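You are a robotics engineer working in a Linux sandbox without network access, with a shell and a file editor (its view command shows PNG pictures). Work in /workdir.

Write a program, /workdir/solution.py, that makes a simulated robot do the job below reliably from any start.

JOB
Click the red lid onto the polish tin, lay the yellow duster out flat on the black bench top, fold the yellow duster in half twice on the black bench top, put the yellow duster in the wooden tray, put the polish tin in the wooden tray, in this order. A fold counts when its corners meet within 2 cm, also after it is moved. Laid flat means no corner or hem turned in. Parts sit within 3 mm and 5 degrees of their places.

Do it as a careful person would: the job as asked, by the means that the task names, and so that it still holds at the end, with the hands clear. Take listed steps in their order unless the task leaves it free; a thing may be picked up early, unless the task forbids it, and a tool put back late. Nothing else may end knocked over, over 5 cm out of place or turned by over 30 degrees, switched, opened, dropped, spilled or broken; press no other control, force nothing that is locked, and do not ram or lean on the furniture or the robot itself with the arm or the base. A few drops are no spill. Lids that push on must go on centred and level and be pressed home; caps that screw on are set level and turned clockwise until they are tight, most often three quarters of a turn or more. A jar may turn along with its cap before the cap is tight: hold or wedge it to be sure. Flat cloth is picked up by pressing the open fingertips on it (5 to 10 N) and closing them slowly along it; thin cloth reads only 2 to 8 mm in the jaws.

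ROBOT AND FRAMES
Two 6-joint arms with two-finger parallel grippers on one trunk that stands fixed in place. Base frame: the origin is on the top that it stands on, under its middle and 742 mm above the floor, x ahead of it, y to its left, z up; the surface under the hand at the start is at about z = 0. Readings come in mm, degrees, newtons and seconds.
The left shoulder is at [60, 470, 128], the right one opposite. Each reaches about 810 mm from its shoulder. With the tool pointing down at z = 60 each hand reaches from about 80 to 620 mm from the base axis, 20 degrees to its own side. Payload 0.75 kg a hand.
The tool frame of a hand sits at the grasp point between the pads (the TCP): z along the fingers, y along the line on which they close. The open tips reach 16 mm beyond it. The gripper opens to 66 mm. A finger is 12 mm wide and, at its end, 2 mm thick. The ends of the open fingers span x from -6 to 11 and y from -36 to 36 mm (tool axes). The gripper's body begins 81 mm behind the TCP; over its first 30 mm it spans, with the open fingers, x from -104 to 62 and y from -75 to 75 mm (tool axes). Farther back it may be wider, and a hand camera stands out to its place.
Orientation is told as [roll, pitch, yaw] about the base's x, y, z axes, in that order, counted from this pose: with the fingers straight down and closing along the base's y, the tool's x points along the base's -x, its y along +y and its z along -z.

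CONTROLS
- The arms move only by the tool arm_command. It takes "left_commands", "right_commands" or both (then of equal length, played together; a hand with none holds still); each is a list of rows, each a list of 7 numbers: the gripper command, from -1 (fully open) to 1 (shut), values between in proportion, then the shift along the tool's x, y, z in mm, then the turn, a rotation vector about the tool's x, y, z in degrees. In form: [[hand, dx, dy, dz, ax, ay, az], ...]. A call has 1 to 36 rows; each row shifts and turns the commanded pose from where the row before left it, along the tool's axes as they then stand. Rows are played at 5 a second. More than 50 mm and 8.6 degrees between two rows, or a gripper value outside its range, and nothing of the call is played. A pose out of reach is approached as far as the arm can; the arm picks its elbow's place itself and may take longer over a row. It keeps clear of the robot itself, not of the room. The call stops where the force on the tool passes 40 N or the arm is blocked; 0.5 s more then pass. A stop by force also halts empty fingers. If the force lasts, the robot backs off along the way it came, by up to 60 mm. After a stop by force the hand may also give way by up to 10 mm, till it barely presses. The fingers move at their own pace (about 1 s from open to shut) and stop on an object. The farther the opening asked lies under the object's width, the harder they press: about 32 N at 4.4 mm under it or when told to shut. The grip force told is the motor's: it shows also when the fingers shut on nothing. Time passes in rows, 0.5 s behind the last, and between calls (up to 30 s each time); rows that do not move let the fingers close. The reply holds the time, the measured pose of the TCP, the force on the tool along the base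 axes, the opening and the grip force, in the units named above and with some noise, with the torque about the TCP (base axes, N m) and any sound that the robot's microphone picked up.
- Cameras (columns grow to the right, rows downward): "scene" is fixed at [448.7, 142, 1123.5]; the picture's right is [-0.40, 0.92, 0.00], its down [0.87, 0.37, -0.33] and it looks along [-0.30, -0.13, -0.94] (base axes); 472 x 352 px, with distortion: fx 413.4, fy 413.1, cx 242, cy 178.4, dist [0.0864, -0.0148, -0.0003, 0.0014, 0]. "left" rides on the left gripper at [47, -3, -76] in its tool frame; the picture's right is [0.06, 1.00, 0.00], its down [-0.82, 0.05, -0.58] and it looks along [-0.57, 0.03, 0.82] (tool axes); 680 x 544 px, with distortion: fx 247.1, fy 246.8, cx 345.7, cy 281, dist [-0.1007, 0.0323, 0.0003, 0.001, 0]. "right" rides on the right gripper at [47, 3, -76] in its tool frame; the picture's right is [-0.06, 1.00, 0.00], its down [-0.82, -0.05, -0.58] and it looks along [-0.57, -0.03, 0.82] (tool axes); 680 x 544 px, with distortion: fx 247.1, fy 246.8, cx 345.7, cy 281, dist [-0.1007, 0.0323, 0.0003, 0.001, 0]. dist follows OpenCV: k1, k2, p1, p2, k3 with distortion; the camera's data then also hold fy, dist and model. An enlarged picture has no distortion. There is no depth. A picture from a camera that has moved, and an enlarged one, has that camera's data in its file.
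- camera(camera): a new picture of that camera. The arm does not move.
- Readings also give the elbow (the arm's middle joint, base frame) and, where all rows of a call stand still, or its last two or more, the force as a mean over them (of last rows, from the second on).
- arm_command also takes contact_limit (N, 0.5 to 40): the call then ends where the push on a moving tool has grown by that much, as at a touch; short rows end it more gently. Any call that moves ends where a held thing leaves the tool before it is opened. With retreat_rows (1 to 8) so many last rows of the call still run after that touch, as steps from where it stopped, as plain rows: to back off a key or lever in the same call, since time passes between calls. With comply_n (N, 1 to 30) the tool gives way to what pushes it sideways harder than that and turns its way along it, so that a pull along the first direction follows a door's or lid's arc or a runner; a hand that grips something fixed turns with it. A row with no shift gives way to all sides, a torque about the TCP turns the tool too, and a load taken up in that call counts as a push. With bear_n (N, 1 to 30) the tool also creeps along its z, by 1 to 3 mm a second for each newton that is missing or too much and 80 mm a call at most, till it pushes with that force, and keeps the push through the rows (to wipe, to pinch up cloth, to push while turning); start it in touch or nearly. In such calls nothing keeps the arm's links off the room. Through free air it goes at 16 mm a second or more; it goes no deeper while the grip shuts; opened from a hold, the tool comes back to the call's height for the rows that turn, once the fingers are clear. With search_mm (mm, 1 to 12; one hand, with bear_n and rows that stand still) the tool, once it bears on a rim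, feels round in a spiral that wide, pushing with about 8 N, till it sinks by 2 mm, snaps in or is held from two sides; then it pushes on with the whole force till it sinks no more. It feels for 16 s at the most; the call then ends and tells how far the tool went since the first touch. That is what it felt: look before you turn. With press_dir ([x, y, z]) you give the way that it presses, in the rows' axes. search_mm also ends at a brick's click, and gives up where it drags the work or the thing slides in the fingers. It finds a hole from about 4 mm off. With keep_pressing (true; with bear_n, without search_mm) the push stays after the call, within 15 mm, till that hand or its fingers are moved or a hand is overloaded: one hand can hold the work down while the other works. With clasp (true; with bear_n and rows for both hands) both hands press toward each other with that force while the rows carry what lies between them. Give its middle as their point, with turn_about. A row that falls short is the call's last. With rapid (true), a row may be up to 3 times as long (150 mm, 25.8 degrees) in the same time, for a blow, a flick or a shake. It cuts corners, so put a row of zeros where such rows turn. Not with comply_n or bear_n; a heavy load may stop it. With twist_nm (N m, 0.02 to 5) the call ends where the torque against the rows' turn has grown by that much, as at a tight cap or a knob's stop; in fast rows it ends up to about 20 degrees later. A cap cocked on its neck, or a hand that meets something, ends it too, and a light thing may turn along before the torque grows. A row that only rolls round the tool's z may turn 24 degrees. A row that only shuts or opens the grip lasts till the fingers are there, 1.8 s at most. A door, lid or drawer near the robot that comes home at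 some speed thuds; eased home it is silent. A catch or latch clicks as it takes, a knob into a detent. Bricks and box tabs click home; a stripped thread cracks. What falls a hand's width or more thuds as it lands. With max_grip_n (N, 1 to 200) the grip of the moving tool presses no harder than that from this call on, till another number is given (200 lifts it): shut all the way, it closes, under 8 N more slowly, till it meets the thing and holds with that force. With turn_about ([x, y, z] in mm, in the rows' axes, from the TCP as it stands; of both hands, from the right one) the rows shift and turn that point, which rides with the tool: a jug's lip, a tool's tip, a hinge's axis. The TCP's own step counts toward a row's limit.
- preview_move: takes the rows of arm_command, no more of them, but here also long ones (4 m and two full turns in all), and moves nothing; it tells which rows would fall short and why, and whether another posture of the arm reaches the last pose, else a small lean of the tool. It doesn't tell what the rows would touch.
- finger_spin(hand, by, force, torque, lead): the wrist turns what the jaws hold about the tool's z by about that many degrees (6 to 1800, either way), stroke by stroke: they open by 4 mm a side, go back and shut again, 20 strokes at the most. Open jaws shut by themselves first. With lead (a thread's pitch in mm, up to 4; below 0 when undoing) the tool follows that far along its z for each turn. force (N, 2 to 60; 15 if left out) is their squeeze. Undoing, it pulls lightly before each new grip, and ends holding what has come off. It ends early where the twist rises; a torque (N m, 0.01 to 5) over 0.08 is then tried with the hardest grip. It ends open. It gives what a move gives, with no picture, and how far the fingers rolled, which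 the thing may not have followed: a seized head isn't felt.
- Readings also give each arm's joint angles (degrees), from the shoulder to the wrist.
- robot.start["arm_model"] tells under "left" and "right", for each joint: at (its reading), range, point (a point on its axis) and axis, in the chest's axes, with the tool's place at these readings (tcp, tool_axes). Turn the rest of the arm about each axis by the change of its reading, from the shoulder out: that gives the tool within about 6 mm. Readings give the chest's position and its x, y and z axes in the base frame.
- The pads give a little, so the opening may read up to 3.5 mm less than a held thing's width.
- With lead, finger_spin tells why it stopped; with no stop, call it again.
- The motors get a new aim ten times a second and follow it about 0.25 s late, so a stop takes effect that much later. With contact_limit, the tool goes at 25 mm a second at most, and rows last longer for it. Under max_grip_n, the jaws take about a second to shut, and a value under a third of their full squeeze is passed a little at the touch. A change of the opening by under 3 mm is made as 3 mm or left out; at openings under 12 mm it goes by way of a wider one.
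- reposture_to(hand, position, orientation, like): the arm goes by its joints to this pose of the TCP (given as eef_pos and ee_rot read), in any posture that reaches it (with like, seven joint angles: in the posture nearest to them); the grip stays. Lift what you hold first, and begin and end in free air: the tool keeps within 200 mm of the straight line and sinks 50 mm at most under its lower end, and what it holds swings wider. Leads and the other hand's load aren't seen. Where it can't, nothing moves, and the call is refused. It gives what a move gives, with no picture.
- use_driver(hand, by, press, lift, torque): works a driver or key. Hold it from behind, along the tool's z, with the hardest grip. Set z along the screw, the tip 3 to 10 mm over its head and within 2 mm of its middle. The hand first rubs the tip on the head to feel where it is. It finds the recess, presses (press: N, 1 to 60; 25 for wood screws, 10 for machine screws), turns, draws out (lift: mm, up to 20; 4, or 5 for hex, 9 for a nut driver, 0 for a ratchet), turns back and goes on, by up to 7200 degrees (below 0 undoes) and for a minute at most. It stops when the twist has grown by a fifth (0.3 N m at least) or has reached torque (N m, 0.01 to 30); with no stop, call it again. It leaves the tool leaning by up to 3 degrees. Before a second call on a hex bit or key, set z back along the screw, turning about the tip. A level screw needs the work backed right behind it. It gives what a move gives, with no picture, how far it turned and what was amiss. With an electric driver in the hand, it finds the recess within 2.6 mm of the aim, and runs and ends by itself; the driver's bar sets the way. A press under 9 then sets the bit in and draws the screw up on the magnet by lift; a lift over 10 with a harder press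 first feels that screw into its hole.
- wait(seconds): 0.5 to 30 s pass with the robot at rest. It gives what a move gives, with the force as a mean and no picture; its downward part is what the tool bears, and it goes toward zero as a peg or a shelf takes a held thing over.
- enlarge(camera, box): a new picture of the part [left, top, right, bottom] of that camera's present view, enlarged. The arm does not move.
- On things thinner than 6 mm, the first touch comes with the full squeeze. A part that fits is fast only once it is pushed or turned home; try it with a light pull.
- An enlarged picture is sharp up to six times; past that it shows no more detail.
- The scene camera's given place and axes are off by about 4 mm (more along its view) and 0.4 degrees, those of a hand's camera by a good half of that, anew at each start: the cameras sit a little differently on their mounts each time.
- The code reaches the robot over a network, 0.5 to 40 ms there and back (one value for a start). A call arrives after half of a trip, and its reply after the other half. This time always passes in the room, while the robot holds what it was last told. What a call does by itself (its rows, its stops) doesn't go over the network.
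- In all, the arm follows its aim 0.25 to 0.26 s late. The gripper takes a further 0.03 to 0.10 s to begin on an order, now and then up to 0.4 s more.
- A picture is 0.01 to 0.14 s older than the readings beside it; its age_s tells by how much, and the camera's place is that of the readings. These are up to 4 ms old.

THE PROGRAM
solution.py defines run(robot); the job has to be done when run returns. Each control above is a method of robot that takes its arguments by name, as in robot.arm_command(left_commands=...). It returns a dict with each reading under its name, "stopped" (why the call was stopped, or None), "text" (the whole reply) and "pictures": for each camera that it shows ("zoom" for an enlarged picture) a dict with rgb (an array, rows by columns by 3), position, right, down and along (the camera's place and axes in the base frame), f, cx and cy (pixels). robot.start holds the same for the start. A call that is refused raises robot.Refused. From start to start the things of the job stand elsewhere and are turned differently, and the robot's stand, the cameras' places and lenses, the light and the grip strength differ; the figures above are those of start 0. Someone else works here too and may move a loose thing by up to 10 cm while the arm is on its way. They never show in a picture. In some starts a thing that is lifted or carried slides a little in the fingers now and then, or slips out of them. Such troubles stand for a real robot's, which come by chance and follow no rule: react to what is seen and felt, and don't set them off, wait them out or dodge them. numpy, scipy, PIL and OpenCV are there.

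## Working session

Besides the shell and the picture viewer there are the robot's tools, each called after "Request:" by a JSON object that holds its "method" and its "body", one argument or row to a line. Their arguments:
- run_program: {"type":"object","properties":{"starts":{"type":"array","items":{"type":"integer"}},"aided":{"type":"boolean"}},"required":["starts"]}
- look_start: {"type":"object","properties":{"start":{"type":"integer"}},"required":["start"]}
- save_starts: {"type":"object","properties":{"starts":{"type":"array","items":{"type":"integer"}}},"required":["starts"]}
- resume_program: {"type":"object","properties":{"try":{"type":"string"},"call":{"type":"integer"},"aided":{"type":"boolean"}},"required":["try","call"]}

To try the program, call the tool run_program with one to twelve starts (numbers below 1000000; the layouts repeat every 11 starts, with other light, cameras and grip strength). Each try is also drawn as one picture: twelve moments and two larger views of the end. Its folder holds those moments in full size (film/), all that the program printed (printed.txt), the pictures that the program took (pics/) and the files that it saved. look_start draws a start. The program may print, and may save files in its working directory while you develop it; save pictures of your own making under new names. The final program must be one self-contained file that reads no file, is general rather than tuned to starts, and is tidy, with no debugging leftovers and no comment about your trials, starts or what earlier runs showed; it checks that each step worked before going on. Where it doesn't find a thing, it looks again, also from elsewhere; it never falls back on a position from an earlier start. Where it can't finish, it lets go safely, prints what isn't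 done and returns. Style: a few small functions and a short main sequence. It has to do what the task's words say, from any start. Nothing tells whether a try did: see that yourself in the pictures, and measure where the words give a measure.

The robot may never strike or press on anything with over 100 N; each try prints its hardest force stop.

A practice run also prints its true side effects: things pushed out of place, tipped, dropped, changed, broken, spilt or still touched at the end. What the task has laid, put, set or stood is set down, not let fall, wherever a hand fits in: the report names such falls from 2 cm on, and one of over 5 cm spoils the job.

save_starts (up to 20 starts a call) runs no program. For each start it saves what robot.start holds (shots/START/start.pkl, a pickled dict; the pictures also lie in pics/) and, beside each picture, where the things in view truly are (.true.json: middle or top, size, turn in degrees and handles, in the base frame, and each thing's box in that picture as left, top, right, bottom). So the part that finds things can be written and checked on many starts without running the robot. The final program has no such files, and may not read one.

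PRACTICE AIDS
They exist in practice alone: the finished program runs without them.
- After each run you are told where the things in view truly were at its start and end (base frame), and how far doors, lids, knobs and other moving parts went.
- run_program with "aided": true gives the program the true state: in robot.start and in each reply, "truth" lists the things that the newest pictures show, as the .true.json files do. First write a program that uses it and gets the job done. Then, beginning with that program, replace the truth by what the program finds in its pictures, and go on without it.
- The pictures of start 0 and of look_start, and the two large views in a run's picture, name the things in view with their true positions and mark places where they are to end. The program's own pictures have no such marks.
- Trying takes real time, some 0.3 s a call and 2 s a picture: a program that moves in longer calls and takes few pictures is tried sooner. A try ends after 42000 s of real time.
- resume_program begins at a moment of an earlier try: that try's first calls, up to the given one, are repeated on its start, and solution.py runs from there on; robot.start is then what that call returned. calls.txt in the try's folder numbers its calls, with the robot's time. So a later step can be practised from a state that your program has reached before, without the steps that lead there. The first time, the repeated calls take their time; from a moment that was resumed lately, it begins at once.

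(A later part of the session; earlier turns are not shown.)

```bash
cd /workdir; cat src/e_*.py src/f_*.py src/g_*.py
```

```text
# ---------------------------------------------------------------- finding things

def coloured(picture, hues, saturations, darkest):
    """Mask of a colour, ending where the colour has faded by half."""
    hue, saturation, value = cv2.split(cv2.cvtColor(blur(picture["rgb"], 0.8) / 255, cv2.COLOR_RGB2HSV))
    mask = (hues[0] < wrap(hue)) & (wrap(hue) < hues[1]) & (saturations[0] < saturation) & (saturation <= saturations[1]) & (value > darkest)
    strength = saturation * value * mask
    inner = cv2.erode(np.uint8(mask), disc(2)) > 0
    return inner | (strength > 0.5 * cv2.dilate(strength, disc(2)))


RED, WAX, YELLOW, WOOD = ((-18, 10), (0.3, 1), 0.1), ((20, 56), (0.33, 1), 0.16), ((26, 60), (0.56, 1), 0.16), ((22, 52), (0.2, 0.62), 0.42)
Round = namedtuple("Round", "name colour radius low top")  # the coloured part, a disc from height `low` to `top`
LID, TIN = Round("red lid", RED, 28.3, 1, 12.5), Round("polish tin", WAX, 23.3, 34, 35)
CLOSED_TIN = Round("closed tin", RED, 28.3, 27, 38.5)
LOOSE_LID = Round("lid on the tin", RED, 28.3, 33, 44)
HELD_LID_RADIUS = 27.9
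TRAY = vec(320, 240)


def fit_round(picture, pixels, thing):
    """Middle and radius of the upright disc with this outline, and the share of the outline that fits it."""
    upper, lower = (on_level(picture, pixels, z)[:, :2] for z in (thing.top, thing.low))
    grain = norm(at(upper.mean(0), thing.top) - picture["position"]) / picture["f"]

    def misfit(circle):
        share = np.clip(((circle[:2] - upper) * (lower - upper)).sum(1) / (norm(lower - upper) ** 2 + 1e-9), 0, 1)
        return norm(upper + share[:, None] * (lower - upper) - circle[:2]) - circle[2] + grain / 2

    fit = least_squares(misfit, [*upper.mean(0), thing.radius], loss="cauchy", f_scale=grain)
    return at(fit.x, thing.top), fit.x[2], np.mean(np.abs(fit.fun) < 0.5 + grain)


def find_round(picture, thing, slack=0.18, least=0.7):
    """The middle of the thing's top and its radius, if the picture shows it whole."""
    found = []
    for patch in patches(cv2.morphologyEx(np.uint8(coloured(picture, *thing.colour)), cv2.MORPH_OPEN, disc(1)), 50):
        pixels = outline(patch)
        spread = np.ptp(on_level(picture, pixels, thing.top), axis=0)[:2] / (2 * thing.radius)
        if 0.6 < spread.min() and spread.max() < 1.6:
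            middle, radius, share = fit_round(picture, pixels, thing)
            around = project(picture, [middle + 2 * thing.radius * heading(angle) for angle in range(0, 360, 15)])
            bright = cv2.remap(picture["rgb"].max(2), np.float32(around)[None], None, cv2.INTER_NEAREST)
            distinct = thing.colour is RED or np.median(bright) < 140
            if abs(radius / thing.radius - 1) < slack and share > least and distinct and -230 < middle[0] < 560:
                found.append((share, middle, radius))
    return max(found, key=lambda entry: entry[0])[1:] if found else None


def find_tray(picture):
    """The middle of the tray and the bearing of its length."""
    grid = Map((200, 0), 600, 4)
    light = coloured(picture, *WOOD) + 0.7 * coloured(picture, *YELLOW)
    wood, dark = grid.draw(picture, np.float32(light.clip(0, 1)), np.float32(picture["rgb"].max(2) < 110), z=20)
    offsets = np.abs(np.stack([Map((0, 0), 242, 4).places @ turn(angle * Z) for angle in range(0, 180, 2)])[..., :2]) - TRAY / 2
    best = 0.55, None
    for angle, beyond in zip(range(0, 180, 2), offsets.max(-1)):
        inside, around = np.float32(beyond < 0), np.float32((beyond > 6) & (beyond < 30))
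        score = cv2.filter2D(wood, -1, inside / inside.sum()) * np.sqrt(np.abs(cv2.filter2D(dark, -1, around / around.sum())))
        if score.max() > best[0]:
            best = score.max(), (grid.place(np.unravel_index(score.argmax(), score.shape)[::-1]) + vec(2, 2, 0), angle)
    return best[1]


def yellow(picture):
    """Mask of the duster's colour, without the duller and redder shade of wood."""
    mask = coloured(picture, *YELLOW)
    hue, saturation, _ = cv2.split(cv2.cvtColor(blur(picture["rgb"], 0.8) / 255, cv2.COLOR_RGB2HSV))
    return mask & (hue * saturation > 0.67 * np.percentile(np.append((hue * saturation)[mask], 0), 70))


def find_duster(picture, z=3.0):
    """The outline of the duster, as points on the level z."""
    for patch in patches(cv2.morphologyEx(np.uint8(yellow(picture)), cv2.MORPH_OPEN, disc(1)), 100)[:3]:
        points = on_level(picture, outline(patch), z)
        if 3500 < area(points) < 130000 and -260 < points[:, 0].mean() < 580:
            return points
    return None


def area(points):
    return cv2.contourArea(np.float32(points[:, :2]))


def depth(points, spot):
    """How far a spot lies inside an outline."""
    return cv2.pointPolygonTest(np.float32(points[:, :2]), (float(spot[0]), float(spot[1])), True)


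def search(rig, finder, what):
    """What the finder makes of the first picture that shows it: from the scene camera, then from the hands, moved about."""
    for x, y, yaw in ((None,) * 3, (250, 170, 0), (130, 560, 0), (330, 330, 90), (120, 200, -90)):
        if x is not None:
            rise(rig)
            points = {hand: vec(x, y * side(hand), 260) for hand in HANDS}
            rig.swing({hand: (point, aim(outward(hand, point) + yaw * side(hand))) for hand, point in points.items()}, rest=3)
        for camera in ("scene", *HANDS):
            found = finder(rig.look(camera))
            if found is not None:
                return found
    raise Trouble(f"the {what} is nowhere to be seen")


# ---------------------------------------------------------------- the tin

def facing(hand, point):
    return aim(outward(hand, point))


def sight(rig, hand, thing, place=None):
    """Hover over a round thing till the hand's camera has it right below. The middle of its top."""
    for _ in range(6):
        if place is None:
            park(rig)
            place = search(rig, lambda picture: find_round(picture, thing), thing.name)[0]
        hover = at(place, thing.top + 60), facing(hand, place), WIDEST
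        if norm(rig.pose(hand)[0] - hover[0]) > 90 or norm((rig.pose(hand)[0] - place)[:2]) > 20:
            rise(rig)
            rig.swing({hand: (at(place, 130), *hover[1:])})
        rig.move({hand: [hover]}, pace=25, ease=True, rest=2)
        found = find_round(rig.look(hand), thing, 0.1, 0.6)
        if found and norm(found[0] - place) < 15:
            return found[0]
        place = found and found[0]
    raise Trouble(f"the {thing.name} cannot be made out from above")


def holds_round(rig, hand):
    return 50 < rig.width(hand) < 61


def take(rig, hand, thing, height, place=None):
    """Close the fingers round a thing, their tips at this height. The middle of its top."""
    for _ in range(4):
        place = sight(rig, hand, thing, place)
        above, down = [tipped(at(place, z), facing(hand, place)) for z in (thing.top + 8, height)]
        rig.move({hand: [above]}, pace=20, ease=True)
        rig.settle({hand: above}, 1.5, 5)
        rig.move({hand: [down]}, pace=8)
        if rig.settle({hand: down}, 2.5, 2):
            rig.grip([hand], 0)
            if holds_round(rig, hand):
                return place
            rig.grip([hand], WIDEST)
    raise Trouble(f"the {thing.name} cannot be grasped")


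def carry(rig, hand, goal):
    """Lift what the hand holds to the height of a pose, and take it over there. True if it is still held."""
    point, rot = rig.pose(hand)
    rig.move({hand: [(at(point, goal[0][2]), rot)]}, pace=15)
    if holds_round(rig, hand):
        rig.move({hand: [goal]}, pace=30, rest=2)
    return holds_round(rig, hand)


def set_down(rig, hand, spot, height):
    """Carry what the hand holds with the fingertips at `height`, lower them to a spot and let go."""
    if carry(rig, hand, tipped(at(spot, height), aim(0))):
        rig.move({hand: [tipped(spot, aim(0))]}, pace=8, ease=True)
        rig.grip([hand], WIDEST)


def lid_in_hand(rig, hand, picture, held):
    """The middle of the held lid's top in the tool's axes, starting from a guess."""
    point, rot = rig.pose(hand)
    top = (point + rot @ held)[2]
    found = find_round(picture, LID._replace(low=top - 11.5, top=top), least=0.5)
    if found is None:
        return held
    return rot.T @ (picture["position"] + (found[0] - picture["position"]) * HELD_LID_RADIUS / found[1] - point)


def seat_lid(rig, hand, tin, held):
    """Lower the held lid onto the tin. True if it went over the neck rather than landing on the rim."""
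    rot = facing(hand, tin)
    high, over, entering, down = [(at(tin, top) - rot @ held, rot) for top in (64, 53, 46.5, 41.5)]
    rig.move({hand: [high, over]}, pace=18)
    rig.settle({hand: over}, 0.9, 8)
    rig.move({hand: [entering]}, pace=3)
    rig.move({hand: [down]}, pace=3)
    return holds_round(rig, hand) and rig.pose(hand)[0][2] < down[0][2] + 2.1


def lay_lid_aside(rig, hand, tin):
    """Put the held lid on the bench beside the tin."""
    set_down(rig, hand, at(tin + 110 * unit(at(vec(260, 300 * side(hand), 0) - tin, 0)), 2), 55)


def put_lid_on(rig, hand, miss):
    """Take the lid and set it on the tin; where that fails, try again so far off the middle. True if it sits there."""
    tin = sight(rig, hand, TIN)
    lid = take(rig, hand, LID, 3.0)
    point, rot = rig.pose(hand)
    held = rot.T @ (lid - point) * vec(1, 0, 1)
    offsets = [0 * miss, miss, -miss]
    carry(rig, hand, tipped(at(tin + 90 * unit(at(lid - tin, 0)), 14), facing(hand, tin)))
    for _ in range(6):
        if not offsets or not carry(rig, hand, tipped(at(tin + 56 * heading(outward(hand, tin)), 62), facing(hand, tin))):
            break
        picture = rig.look(hand)
        found = find_round(picture, TIN)
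        expected, tin = tin, (found or search(rig, lambda view: find_round(view, TIN), TIN.name))[0]
        if found and norm(tin - expected) < 8 and seat_lid(rig, hand, tin + offsets.pop(0), lid_in_hand(rig, hand, picture, held)):
            rig.grip([hand], WIDEST)
            return True
    if holds_round(rig, hand):
        lay_lid_aside(rig, hand, tin)
    return False


def clicked(rig):
    return "snap" in rig.heard or "click" in rig.heard


def press_lid(rig, hand):
    """Press on the middle of the lid with the shut fingers, unless it sits askew. True if it clicked."""
    lid = sight(rig, hand, CLOSED_TIN, at(rig.pose(hand)[0], CLOSED_TIN.top))
    over = *tipped(lid + 6 * Z, facing(hand, lid)), 0.0
    rig.move({hand: [(*raised(over, 15), 0.0)]}, pace=10, rest=2)
    rig.settle({hand: over}, 2)
    for force in (5, 14, 22, 30):
        rig.grip([hand], 0, 5, bear_n=force)
        if clicked(rig) or fingertips(rig.pose(hand))[2] > lid[2] + 5.5:
            break
    rig.lift([hand], 60)
    return clicked(rig)


def close_tin(rig):
    hand, rig.heard = rig.near, ""
    for attempt in range(6):
        if put_lid_on(rig, hand, 1.6 * heading(67 * attempt)):
            if press_lid(rig, hand) or press_lid(rig, hand):
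                return
            lay_lid_aside(rig, hand, take(rig, hand, LOOSE_LID, 35.0, at(rig.pose(hand)[0], LOOSE_LID.top)))
    raise Trouble("the lid has not clicked")


def find_tin(rig):
    park(rig)
    return search(rig, lambda picture: find_round(picture, CLOSED_TIN), CLOSED_TIN.name)[0]


def move_tin(rig, hand, place, goal, lift):
    """Stand the closed tin at a goal, lifting it by so much on the way."""
    take(rig, hand, CLOSED_TIN, 16.0, place)
    set_down(rig, hand, goal + 15 * Z, 16 + lift)


def clear_bench(rig):
    """Stand the tin out of the duster's way."""
    for _ in range(5):
        tin = find_tin(rig)
        if tin[1] * side(rig.near) > 490:
            return
        move_tin(rig, rig.near, tin, vec(280, 540 * side(rig.near), 0), 12)
    raise Trouble("the tin is still in the duster's way")


# ---------------------------------------------------------------- the duster's shape

SIDE = 314.0  # the duster's side
Edge = namedtuple("Edge", "worth a b length")  # a stretch of the outline, counter-clockwise from a to b
Corner = namedtuple("Corner", "place out tip short sharp")  # where it belongs, its way out, the outline's tip there and its state


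def evened(points):
    """An outline made counter-clockwise and smooth, with a point every 2 mm."""
    points = gaussian_filter1d(points[::1 if cv2.contourArea(np.float32(points[:, :2]), True) > 0 else -1], 1.0, axis=0, mode="wrap")
    way = np.r_[0, np.cumsum(norm(np.diff(points, axis=0)))]
    return np.column_stack([np.interp(np.arange(0, way[-1], 2), way, column) for column in (points * vec(1, 1, 0)).T])


def survey(rig, z=3.0):
    """With the hands out of the way, the duster's outline."""
    park(rig, rest=2)
    rough = search(rig, lambda picture: find_duster(picture, z), "duster")
    middle, radius = cv2.minEnclosingCircle(np.float32(rough[:, :2]))
    points = find_duster(rig.look_at(at(middle, 0), radius + 35), z)
    return evened(rough if points is None or area(points) < 0.6 * area(rough) else points)


def undisturbed(rig):
    """Whether the scene camera shows no duster where its last picture showed bare bench."""
    before = rig.scene
    bare = cv2.erode(np.uint8((before["rgb"].max(2) < 140) & ~coloured(before, *YELLOW)), disc(2)) > 0
    return (coloured(rig.look("scene"), *YELLOW) & bare).sum() < 150


def cover(points):
    """The share of the whole duster's area that an outline holds."""
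    return area(points) / SIDE ** 2


def bends(points, reach):
    """How far the outline turns at each point, seen over so many mm to either side."""
    before, after = points - np.roll(points, reach // 2, 0), np.roll(points, -reach // 2, 0) - points
    return wrap(bearing(after.T) - bearing(before.T))


def kinks(points):
    """The numbers of the points at which the outline turns, and how much each looks like a corner of the duster."""
    bend = bends(points, 16)
    found = np.flatnonzero((np.abs(bend) == maximum_filter1d(np.abs(bend), 13, mode="wrap")) & (np.abs(bend) > 22))
    legs = np.minimum(*(norm(points[np.roll(found, step)] - points[found]) for step in (1, -1)))
    square = np.interp(bends(points, 40)[found], (52, 78, 95, 135), (0, 1, 1, 0))
    return found, square * np.interp(bend[found], (40, 68), (0, 1)) * np.interp(legs, (30, 80), (0.6, 1))


def edge_along(stretch, likeness):
    """A stretch of the outline, worth the more the longer and straighter it is and the more its ends look like corners."""
    a, b = stretch[0], stretch[-1]
    length = norm(b - a)
    wave = np.abs((stretch - a) @ np.cross(unit(b - a), Z)).max()
    if length > SIDE + 14:
        a, b = (a, a + (b - a) * 280 / length) if likeness[0] > likeness[1] else (b + (a - b) * 280 / length, b)
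        likeness, length = [0.5 * max(likeness), 0], 280
    whole = min(likeness) > 0.4 and length > SIDE - 30
    worth = length / SIDE * (0.2 + sum(likeness)) * (0.15 + np.exp(-(wave / (8 + 0.04 * length)) ** 2))
    return Edge(worth, a, b, min(length + 10, SIDE - 3) if whole else length)


def edges(points):
    """The stretches between kinks of the outline that two hands can take."""
    found, likeness = kinks(points)
    stretches = {(i, j): np.roll(points, -found[i], 0)[:(found[j] - found[i]) % len(points) + 1] for i, j in permutations(range(len(found)), 2)}
    return [edge_along(stretch, likeness[list(ends)]) for ends, stretch in stretches.items()
            if norm(stretch[-1] - stretch[0]) > max(135, 1.5 * len(stretch))]


def frame(points):
    """The corners of the smallest rectangle round an outline."""
    return np.column_stack([cv2.boxPoints(cv2.minAreaRect(np.float32(points[:, :2]))), np.zeros(4)])


def corners(points):
    """The four points of a roughly rectangular outline that reach farthest into the corners of its frame."""
    box = frame(points)
    ways = unit(box - np.roll(box, 1, 0)) + unit(box - np.roll(box, -1, 0))
    return points[(points @ ways.T).argmax(0)]


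def by_hand(rig, quad):
    """The corners of a rectangle in pairs, by the hand on whose side they lie."""
    return dict(zip((rig.far, rig.near), np.split(quad[np.argsort(quad[:, 1] * side(rig.near))], 2)))


def sides(quad):
    return norm(quad - np.roll(quad, 1, 0))


def squared(points):
    """The points at which the straightened sides of a roughly rectangular outline meet."""
    quad, lines = corners(points), []
    for a, b in zip(quad, np.roll(quad, 1, 0)):
        along, aside = (points - a) @ (b - a) / norm(b - a) ** 2, (points - a) @ np.cross(unit(b - a), Z)
        dx, dy, x, y = cv2.fitLine(np.float32(points[(abs(along - 0.5) < 0.36) & (abs(aside) < 50), :2]), cv2.DIST_HUBER, 0, 0.01, 0.01)[:, 0]
        lines.append(np.cross(vec(x, y, 1), vec(x + dx, y + dy, 1)))
    meetings = np.cross(lines, np.roll(lines, 1, 0))
    return meetings / meetings[:, 2:] - Z


def whole_square(points):
    """The corners of the whole duster, laid over a nearly flat outline. The tip of one that is turned in is not sharp."""
    quad, bend, found = squared(points), bends(points, 20), []
    angle = np.degrees(np.angle((((quad - quad.mean(0)) @ [1, 1j, 0]) ** 4).sum())) / 4
    for out in map(heading, angle + np.arange(0, 360, 90)):
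        place = quad.mean(0) + SIDE / np.sqrt(2) * out
        k = (points @ out - 100 * (np.abs((points - place) @ np.cross(out, Z)) > 16)).argmax()
        found.append(Corner(place, out, points[k], (place - points[k]) @ out, bend[k] > 56))
    return found


def flaw(corner):
    return max(corner.short, 0) + 10 * (not corner.sharp)


def flawed_sides(points):
    """The sides of a nearly flat duster, worth the more the better their corners lie: turned-in corners open as they trail."""
    square = whole_square(points)
    return [Edge(0.2 + np.exp(-(flaw(a) + flaw(b)) / 40), a.place, b.place, SIDE - 3) for a, b in zip(square, square[1:] + square[:1])]


def is_flat(points, slack=0):
    """Whether the outline is the whole square, with no corner or hem missing."""
    return cover(points) > 0.965 and sides(squared(points)).min() > SIDE - 14 and max(map(flaw, whole_square(points))) < 15 + slack


def is_folded(points, length, width, slack=0):
    """Whether the outline fills a rectangle no larger than well met corners make it."""
    excess = np.sort(sides(frame(points))[:2]) - (width, length)
    return np.abs(excess).max() < 14 + slack and excess.sum() < 16.5 + slack and area(points) > (0.9 - slack / 200) * length * width
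```

```bash
cd /workdir; cat src/h_*.py src/i_*.py
```

```text
# ---------------------------------------------------------------- handling the duster

FRONT = 394.0  # no fingertip presses farther ahead than this
BACK, LANE = 76.0, 26.0  # the duster is laid out ahead of x = BACK, from LANE beside the trunk's middle outward
FOOT = 192.0, 342.0  # no fingertip slides behind this x and beyond this y, where the arms stand
OVERHANG, ROCK = 80.0, 3.0  # how far held corners are let down beyond the bench's front; how far a pressing hand is rolled
EMPTY, FOUR_LAYERS = 0.7, (2.85, 5.6)  # what jaws read without cloth; they read less with two layers, more where a wad props them open
# All jaws must read more than `thinnest`, and those of the near hand lie within `layers`. The fingers press till they are `gap` apart.
Pinch = namedtuple("Pinch", "opening force slant thinnest layers gap", defaults=[0, EMPTY, (0, np.inf), 0])
Plan = namedtuple("Plan", "pinch up down away")  # a hand's poses
# An edge or crease, known by its middle and the way it faces, is lifted, turned by `twist` and laid down along that way.
# So much cloth is `hanging` from it; that first meets the bench at `touch` and is drawn on by `drag`; the hands `tilt` back.
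Drape = namedtuple("Drape", "middle facing twist touch hanging drag tilt", defaults=[0])


def pinch_spot(points, target, closing, opening, margin):
    """The spot nearest to a target at which both open fingertips are on the cloth; None if there is none near."""
    grid = Map(target, 90, 1)
    cloth = cv2.fillPoly(np.zeros((grid.size,) * 2, np.uint8), [np.int32(grid.cell(points).round())], 1)
    room = cv2.distanceTransform(cloth * (grid.places[..., 0] < FRONT + margin), cv2.DIST_L2, 3)
    free = np.ones(room.shape, bool)
    for offset in [a * heading(closing) + b * heading(closing + 90) for a in (-opening / 2 - 2, opening / 2 + 2) for b in (-6, 6)]:
        free &= cv2.warpAffine(room, np.column_stack([np.eye(2), -offset[:2]]), room.shape) > margin
    spots = grid.places[free]
    return at(spots[norm(spots - target).argmin()], target[2]) if len(spots) and norm(spots - target).min() < 55 else None


def holds_cloth(rig, hand):
    return rig.width(hand) > EMPTY


def hover(rig, poses, opening, within=2.5):
    """Bring the opened fingers to just above their poses."""
    above = {hand: backed(pose, 90) for hand, pose in poses.items()}
    rig.swing({hand: (point - 25 * heading(outward(hand, point)) * (not reachable(hand, point, rot)), rot, opening) for hand, (point, rot) in above.items()})
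    rig.move({hand: [backed(pose, 40), raised(pose, 12)] for hand, pose in poses.items()}, pace=20, ease=True)
    rig.settle({hand: raised(pose, 11) for hand, pose in poses.items()}, within)


def pressing(rig, hands, force, slant=0):
    """The options of a call in which hands that lean alike press downward."""
    down = turn(slant * Y) @ -np.mean([rig.read_pose(hand)[1][2] for hand in hands], 0)
    return {"bear_n": force, "press_dir": down.tolist()}


def rock(rig, angles, press):
    """Roll pressing hands about the middle of their fingertips, so that one tip bears more. The heights of those middles."""
    paths = {}
    for hand, angle in angles.items():
        pose = rig.pose(hand)
        paths[hand] = [pose] + [tipped(fingertips(pose), turn(angle * unit(np.cross(pose[1][:, 1], Z))) @ pose[1])] * 2
    rig.nudge(paths, keep_pressing=True, **press)
    return vec(*(fingertips(rig.pose(hand))[2] for hand in angles))


def slide_fingers(rig, draws, before, after, press):
    """Change the opening of pressing fingers, while each hand is drawn along so that one of its fingertips stays where it is."""
    steps = ((0, 0), (0.25, 0), (0.45, 0.2), (0.65, 0.4), (0.85, 0.6), (1, 1), (1, 1))
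    rig.nudge({hand: [(point + way * draw * (before - after) / 2, rot, before + share * (after - before)) for way, share in steps]
               for hand, draw in draws.items() for point, rot in [rig.pose(hand)]}, **press)


def press_and_shut(rig, draws, pinch):
    """Press the open fingers down, rock them to feel at which roll both tips bear alike, and shut them."""
    press = pressing(rig, draws, pinch.force, pinch.slant)
    rig.grip(draws, pinch.opening, 5, keep_pressing=True, **press)
    one, another = (rock(rig, dict.fromkeys(draws, angle), press) for angle in (ROCK, -2 * ROCK))
    rock(rig, dict(zip(draws, ROCK - np.clip(np.degrees((one - another) / (pinch.opening + 2)), -ROCK, ROCK))), press)
    slide_fingers(rig, draws, pinch.opening, pinch.gap, press)
    if pinch.force > 15:
        rig.grip(draws, pinch.gap, 6, **{**press, "bear_n": 4})


def shut_higher(rig, hands, gap):
    """Raise the fingertips off the cloth that lies flat, and shut them on what stands up between them."""
    rig.move({hand: [(*pose, gap), (*raised(pose, 7), gap), (*raised(pose, 7), 0.0)] for hand in hands for pose in [rig.pose(hand)]}, pace=4, rest=3)


def pinch_up(rig, poses, pinch, middle=None):
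    """From just above, pinch the cloth and lift it a little. True if the hands hold it well; else it is put back and smoothed out.

    So as not to drag the cloth, a fingertip that is nearer to its middle is kept still: the hand moves inward as the fingers shut.
    """
    rig.move({hand: [raised(pose, 3)] for hand, pose in poses.items()}, pace=8)
    middle = np.mean([point for point, _ in poses.values()], 0) if middle is None else middle
    draws = {hand: np.clip((middle - point) @ rot[:, 1] / (0.7 * norm(middle - point) + 1), -1, 1) * rot[:, 1] for hand, (point, rot) in poses.items()}
    alike = np.ptp([rot[2] for _, rot in poses.values()], axis=0).max() < 0.3
    for group in [draws] if alike else [{hand: draw} for hand, draw in draws.items()]:
        press_and_shut(rig, group, pinch)
    if pinch.gap:
        shut_higher(rig, poses, pinch.gap)
    if propped := [hand for hand in poses if rig.width(hand) > pinch.layers[1]]:
        shut_higher(rig, propped, max(map(rig.width, propped)) + 6)
    rig.lift(poses)
    if min(map(rig.width, poses)) > pinch.thinnest and pinch.layers[0] < rig.width(rig.near) < pinch.layers[1]:
        return True
    rig.move({hand: [(at(rig.pose(hand)[0], point[2] + 4), rot)] for hand, (point, rot) in poses.items()}, pace=8)
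    slide_fingers(rig, draws, 0, pinch.opening, pressing(rig, poses, 2))
    rig.lift(poses)
    return False


def follow(rig, paths, pace, rest=0):
    """Move through the poses; where the cloth leaves a hand on the way, go on to the last of them."""
    if not rig.move(paths, pace, rest=rest):
        rig.move({hand: path[-1:] for hand, path in paths.items()}, pace, rest=rest)


def trail(rig, hand, start, end):
    """Hang the held duster from one place, draw it down along the bench to another and let go."""
    point, rot = rig.pose(hand)
    up = [at(point, 130), *np.linspace(at(point, 200), start, 5)[1:]]
    tips = [*up, *np.linspace(start, at(end, 18), 9)[1:]]
    roll = wrap(bearing(-rot[:, 0]) - outward(hand, point))
    poses = [reaching(hand, tip, outward(hand, tip) + roll * 0.6 ** k) for k, tip in enumerate(tips)]
    if rig.move({hand: [pose for pose in poses[:len(up)] if pose]}, pace=40, rest=5) and holds_cloth(rig, hand):
        rig.move({hand: [pose for pose in poses[len(up):] if pose]}, pace=30)
    rig.grip([hand], 50)
    rig.move({hand: [backed(rig.pose(hand), 70)]}, pace=25)


def stations(drape):
    """On the way up and down: the edge's middle, its twist, how steeply the cloth hangs from it and the hands' share of the tilt."""
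    way, length = turn(drape.twist * Z) @ drape.facing, drape.hanging
    top, end = drape.touch - 15 * way, length + drape.drag
    up = [(at(drape.middle + share * (top - drape.middle), height * (length + 24)), share * drape.twist, slope, 0)
          for share, height, slope in ((0, 0.25, 0), (0.1, 0.6, 60), (0.3, 0.9, 90), (0.55, 1, 90), (0.8, 1, 90), (1, 1, 90))]
    falls = [(22, length - 12, 90, 0.2), (22 + 0.35 * length, 0.8 * length, 75, 0.4)]
    if length < SIDE and drape.drag < 100:
        falls += [(0.86 * length, 0.44 * length, 50, 0.8), (length + 5, 22, 20, 1), (length + 25, 12, 0, 1), (end, 12, 0, 1)]
    else:
        falls += [(0.72 * end, 0.44 * length, 50, 0.8), (end - 22, 30, 20, 1), (end, 13, 0, 1)]
    down = [(at(drape.touch + ahead * way, z), drape.twist, slope, tilt) for ahead, z, slope, tilt in falls]
    return up, down


def plan_hand(hand, drape, spot, closing, yaw, opening, stretch, lean=0):
    """The poses in which a hand pinches, rises, lays down and leaves; None if it cannot."""
    line = np.cross(drape.facing, Z)
    line *= np.sign(line @ (spot - drape.middle))
    gather = 0.375 * opening * np.abs(np.array([line, drape.facing]) @ heading(closing))
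    aside, behind = (spot - drape.middle) @ line - gather[0] + stretch, gather[1] - (spot - drape.middle) @ drape.facing
    up, down = stations(drape)
    away = [(down[-1][0] + turn(drape.twist * Z) @ (ahead * gather[1] / (0.375 * opening) * drape.facing) + z * Z, drape.twist, 0, tilt)
            for ahead, z, tilt in ((11, 0, 0.6), (23, 0, 0.2), (30, 18, 0), (30, 75, 0))]
    poses = [reaching(hand, spot, yaw, (yaw, yaw + 180), range(lean, 48, 2), (drape.middle + gather[0] * line, line))]
    for middle, twist, slope, tilt in up + down + away:
        if poses[-1] is None:
            break
        out, way = (turn(twist * Z) @ v for v in (line, drape.facing))
        tip = middle + aside * out - behind * (np.cos(np.radians(slope)) * way + np.sin(np.radians(slope)) * Z)
        towards = [bearing(-out), *(outward(hand, tip) + vec(0, -35, 35)), bearing(-tip)]
        poses.append(first(reaching(hand, tip, yaw + twist + slack, towards, range(lean, 64, 4), (middle, out), tilt * drape.tilt * np.cross(Z, way))
                           for slack in (0, -20, 20)))
    if poses[-1] is None or np.abs(np.diff([inverse(hand, *pose) for pose in poses], axis=0)).max() > 90:
        return None
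    return Plan(poses[0], poses[1:1 + len(up)], poses[1 + len(up):-4], [(*pose, width) for pose, width in zip(poses[-4:], (30, 60, 60, 60))])


def yaws_for(hand, spot, closing):
    """Both ways of closing the fingers along a bearing, the easier first."""
    return sorted((closing + 90, closing - 90), key=lambda yaw: abs(wrap(yaw - outward(hand, spot))))


def first(options, shunned=lambda option: False):
    """The first option that is there, a shunned one only if there is no other."""
    spare = None
    for option in filter(None, options):
        if not shunned(option):
            return option
        spare = spare or option
    return spare


def lay_down(rig, plans):
    """Lift the pinched cloth, let it hang, lay it down and leave it."""
    follow(rig, {hand: plan.up for hand, plan in plans.items()}, 35, rest=3)
    follow(rig, {hand: plan.down for hand, plan in plans.items()}, 24)
    rig.move({hand: plan.away for hand, plan in plans.items()}, pace=16)


def lift_and_lay(rig, plans, pinch, middle=None):
    """Pinch the cloth with both hands and lay it down as planned. True if both held."""
    poses = {hand: plans[hand].pinch for hand in HANDS}
    hover(rig, poses, pinch.opening, 1.5)
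    held = undisturbed(rig) and pinch_up(rig, poses, pinch, middle)
    if held:
        lay_down(rig, plans)
    return held


# ---------------------------------------------------------------- laying the duster out

PATIENCE = 1400.0  # after so many seconds the duster is not laid out any more
LEANS = sorted(range(-48, 49, 6), key=abs)
Pull = namedtuple("Pull", "pose way")  # shut fingers press in a pose and are drawn along a way


def fetch(rig, points, height):
    """Grab the heap where it is nearest to the free bench and draw it out there. Where the hand has left it."""
    hand, s = rig.near, side(rig.near)
    inner = min(20, 0.2 * np.sqrt(area(points)))
    spots = [spot for spot in Map(points.mean(0), 200, 5).places.reshape(-1, 3) if depth(points, spot) > inner]
    spot = min(spots, key=lambda spot: abs(spot[0] - 230) + 0.3 * abs(spot[1] - 200 * s) + 5 * max(0, 150 - norm(spot + 25 * X)))
    yaw, toward = (0, -140 * s) if spot[0] < 30 else (outward(hand, spot),) * 2
    pose = first(pose for lean in range(24, 60, 4) for pose in [tipped(at(spot, height), aim(yaw, lean, toward))] if reachable(hand, *pose))
    if pose is None:
        raise Trouble("the duster is out of reach")
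    porch = vec(np.clip(spot[0], 80, 400), 230 * s, 220), aim(bearing(-pose[1][:, 0]))
    rig.swing({hand: porch})
    rig.move({hand: [backed(pose, 130)]})
    if undisturbed(rig):
        rig.move({hand: [pose]}, pace=25)
        rig.grip([hand], 0)
    rig.move({hand: [backed(pose, 130), raised(porch, 110)]}, pace=35)
    if rig.opening[hand] == 0 and holds_cloth(rig, hand):
        trail(rig, hand, vec(240, 400 * s, 380), vec(240, 10 * s, 0))
    return vec(240, 10 * s, 0)


def draw_out(rig, points, held, pinch, skip):
    """Hang the duster from a corner, or else from the tip farthest from where it was last held. Where the hand has left it."""
    hand, s = rig.near, side(rig.near)
    found, likeness = kinks(points)
    worth = norm(points[found] - held) * (0.3 + likeness) * (bends(points, 16)[found] > 0)
    poses = (reaching(hand, spot, yaw, (yaw, yaw + 180), range(0, 48, 2))
             for tip in points[found[np.roll(np.argsort(-worth), -skip)]]
             for closing in bearing(points[norm(points - tip) < 45].mean(0) - tip) + vec(0, 45, -45)
             for spot in [pinch_spot(points, tip, closing, pinch.opening, 2)] if spot is not None
             for yaw in yaws_for(hand, spot, closing)[:1])
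    pose = first(poses)
    if pose is None:
        return fetch(rig, points, 6)
    hover(rig, {hand: pose}, pinch.opening)
    if not pinch_up(rig, {hand: pose}, pinch):
        return held
    trail(rig, hand, vec(135, -10 * s, 425), vec(360, 410 * s, 0))
    return vec(360, 410 * s, 0)


def sheet_drape(rig, edge, way, overhang):
    """How the duster is lifted by an edge and laid down along a way.

    Backward its tail is drawn up over the bench's front. Forward the held corners may be let go beyond it, where they hang out.
    """
    outside = unit(np.cross(edge.b - edge.a, Z))
    head, drag = (BACK, 70) if way[0] < 0 else (BACK + SIDE + overhang, 24 + overhang)
    touch = vec(head, (LANE + edge.length / 2) * side(rig.near), 0) - (SIDE + drag) * way
    return Drape((edge.a + edge.b) / 2, outside, wrap(bearing(way) - bearing(outside)), touch, SIDE, drag)


def choices(rig, points, laid, repeats):
    """Each edge with each way of laying it down and their worth, the best first.

    A short edge that was held last is seldom a hem, and a turned-in hem stays in as long as it runs along the way.
    Only a duster that is nearly open keeps enough weight on the bench to hang over its front.
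    """
    found, nearly = [], cover(points) > 0.78
    for edge in flawed_sides(points) if cover(points) > 0.97 else edges(points):
        for way, weight in ((-X, 0.3 if nearly else 1.0), (X, 1.0)):
            drape = sheet_drape(rig, edge, way, OVERHANG * nearly)
            weight *= np.interp(edge.length, (270, 300), (0.35, 0.8)) if drape.facing @ laid > 0.85 else 1
            weight *= 0.75 ** repeats if abs(drape.twist) < 45 else 1
            found += [(edge.worth * weight, edge, drape)] * int(abs(drape.twist) < 125)
    return sorted(found, key=lambda choice: -choice[0])


def awkward(plan):
    """Whether a hand would have to pinch leaning at the back of the bench, where its hold is least sure."""
    point, rot = plan.pinch
    return point[0] < 155 and rot[2, 2] > -0.945


def plan_sheet(rig, points, edge, drape, opening, margin):
    """The plans of both hands, which close along the corners' diagonals where they can; None if that is out of reach."""
    ends = sorted((edge.a, edge.b), key=lambda end: side(rig.near) * (turn(drape.twist * Z) @ end)[1])
    plans = {}
    for hand, end in zip((rig.far, rig.near), ends):
        options = (plan_hand(hand, drape, spot, closing, yaw, opening, 1 + (edge.length - norm(edge.b - edge.a)) / 2)
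                   for slant in (45, 65, 90, -45, 0)
                   for closing in [bearing(drape.facing) + slant * np.sign(np.cross(drape.facing, end - drape.middle)[2])]
                   for spot in [pinch_spot(points, points[norm(points - end).argmin()], closing, opening, margin)] if spot is not None
                   for yaw in yaws_for(hand, spot, closing))
        plans[hand] = first(options, awkward)
        if plans[hand] is None:
            return None
    return plans, drape


def slidable(start, end):
    """Whether a fingertip can be pressed down at one spot and slid to another."""
    return start[0] < FRONT and not any(x < FOOT[0] and abs(y) > FOOT[1] for x, y, _ in np.linspace(start, end, 20))


def pull(hand, points, tip, way, fence):
    """The pull in which the shut fingers draw a tip of the outline along a way; None if they cannot."""
    spot = tip + 10 * unit(points[norm(points - tip) < 16].mean(0) - tip)
    poses = (touching(spot, aim(yaw, lean)) for lean in LEANS for yaw in outward(hand, spot + way) + vec(0, 45, -45, 90, -90))
    return first(Pull((point, rot), way) for point, rot in poses if slidable(spot, spot + way)
                 and all(has_room(p, rot, fence) and reachable(hand, p, rot) for p in (point, point + way, point - 60 * rot[:, 2])))


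def corner_pulls(points, done):
    """For each hand, a pull on its corner that lies farthest short of its place; none if much is turned in."""
    square, found = whole_square(points), {}
    middle = np.mean([corner.place for corner in square], 0)
    if all(norm(corner.place - corner.tip) < (55 if corner.sharp else 33) for corner in square):
        for corner in sorted((corner for corner in square if corner.sharp and flaw(corner) > (10 if done < 2 else 15)), key=flaw):
            hand = "left" if corner.out[1] > 0 else "right"
            option = pull(hand, points, corner.tip, corner.place - corner.tip + 8 * corner.out, (middle, side(hand) * Y))
            found.update({hand: option} if option else {})
    return found


def tail_pulls(rig, points):
    """The pulls on the rear corners that bring the duster back from over the bench's front, and square to it."""
    tips = {hand: points[(points @ (side(hand) * Y - X)).argmax()] for hand in HANDS}
    span, middle, s = tips["left"] - tips["right"], sum(tips.values()) / 2, side(rig.near)
    spread = 3 + (norm(span) - span[1]) / 2
    inward = -s * max(0, s * tips[rig.near][1] + spread + 8 - FOOT[1])
    found = {hand: pull(hand, points, tip, vec(BACK - 10 - tip[0], inward + spread * side(hand), 0), (middle, side(hand) * Y)) for hand, tip in tips.items()}
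    if span[1] < 170 or abs(span[0]) > 0.45 * span[1] or not all(found.values()):
        tips = {rig.near: points[points[:, 0].argmin()]}
        found = {hand: pull(hand, points, tip, vec(max(BACK - 10 - tip[0], -110), 0, 0), None) for hand, tip in tips.items()}
    return found if all(found.values()) and max(tip[0] for tip in tips.values()) > BACK + 6 else {}


def tug(rig, pulls):
    """Press the shut fingers on the duster and draw them along the bench."""
    hover(rig, {hand: pose for hand, (pose, _) in pulls.items()}, 0.0, 1.5)
    if undisturbed(rig):
        rig.move({hand: [raised(pose, 2)] for hand, (pose, _) in pulls.items()}, pace=8)
        shares = np.r_[0, 0, 0, np.linspace(0, 1, 4 + int(max(norm(way) for _, way in pulls.values()) / 12)), 1]
        rig.nudge({hand: [(point + share * way, rot) for share in shares] for hand, ((point, rot), way) in pulls.items()}, **pressing(rig, pulls, 4))
    rig.lift(pulls, 60)


def bring_over(rig, points):
    """Pinch the duster where it lies on the tray's side, and draw it out on the free bench."""
    hand, s = rig.far, side(rig.near)
    spots = Map(points.mean(0), 80, 8).places.reshape(-1, 3)
    spot = max(spots, key=lambda spot: depth(points, spot))
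    pose = reaching(hand, at(spot, FLOOR), outward(hand, spot))
    if pose is None:
        raise Trouble("the duster is out of reach")
    hover(rig, {hand: raised(pose, 30)}, 56, 6)
    if undisturbed(rig) and pinch_up(rig, {hand: pose}, Pinch(56, 12)):
        trail(rig, hand, vec(260, -30 * s, 340), vec(260, 170 * s, 0))


def slides(rig, points, done):
    """The pulls along the bench that the duster needs before it is judged, given how many it has had since it was lifted."""
    pulls = tail_pulls(rig, points) if done < 1 + (cover(points) > 0.7) and points[:, 0].max() > FRONT + 7 else {}
    return pulls or (corner_pulls(points, done) if done < 3 and cover(points) > 0.9 else {})


def lay_out(rig, lifts):
    """Hang the duster, which has had so many lifts, from ever better tips and edges till it lies flat. Its outline."""
    held, laid, drawn, misses, repeats, slid = np.zeros(3), np.zeros(3), False, 0, 0, 0
    for number in count(lifts):
        points = survey(rig)
        pulls = slides(rig, points, slid) if number else {}
        slid = (slid + 1) * bool(pulls)
        if pulls:
            tug(rig, pulls)
            continue
        if number and is_flat(points):
            return points
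        if rig.reading["time_s"] > PATIENCE:
            raise Trouble("the time for laying the duster out is up")
        if points[:, 1].mean() * side(rig.far) > 60:
            bring_over(rig, points)
            continue
        if not 60 < points[:, 0].mean() < 400:
            held, laid, drawn = fetch(rig, survey(rig, 20), 15 - 4 * (number % 3)), np.zeros(3), False
            continue
        pinch = Pinch(48 + 3 * (misses % 4), 11 + 2 * (misses % 3), thinnest=EMPTY if misses else 1.65)
        least = 0.03 if drawn or cover(points) > 0.6 else 0.3 if cover(points) > 0.33 else np.inf
        plans = (plan_sheet(rig, points, edge, drape, pinch.opening, 5 + 2 * (misses % 4))
                 for worth, edge, drape in choices(rig, points, laid, repeats)[misses // 3:][:8] if worth > least)
        found = first(plans, lambda option: misses and any(map(awkward, option[0].values())))
        if found is None:
            before, held = held, draw_out(rig, points, held, pinch, misses // 2)
            laid, drawn, misses, repeats = np.zeros(3), held is not before, (misses + 1) * (held is before), 0
        elif lift_and_lay(rig, found[0], pinch):
            laid = turn(found[1].twist * Z) @ found[1].facing
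            held, drawn, misses, repeats = found[1].touch + SIDE * laid, False, 0, (repeats + 1) * (abs(found[1].twist) < 45)
        else:
            misses += 1
```

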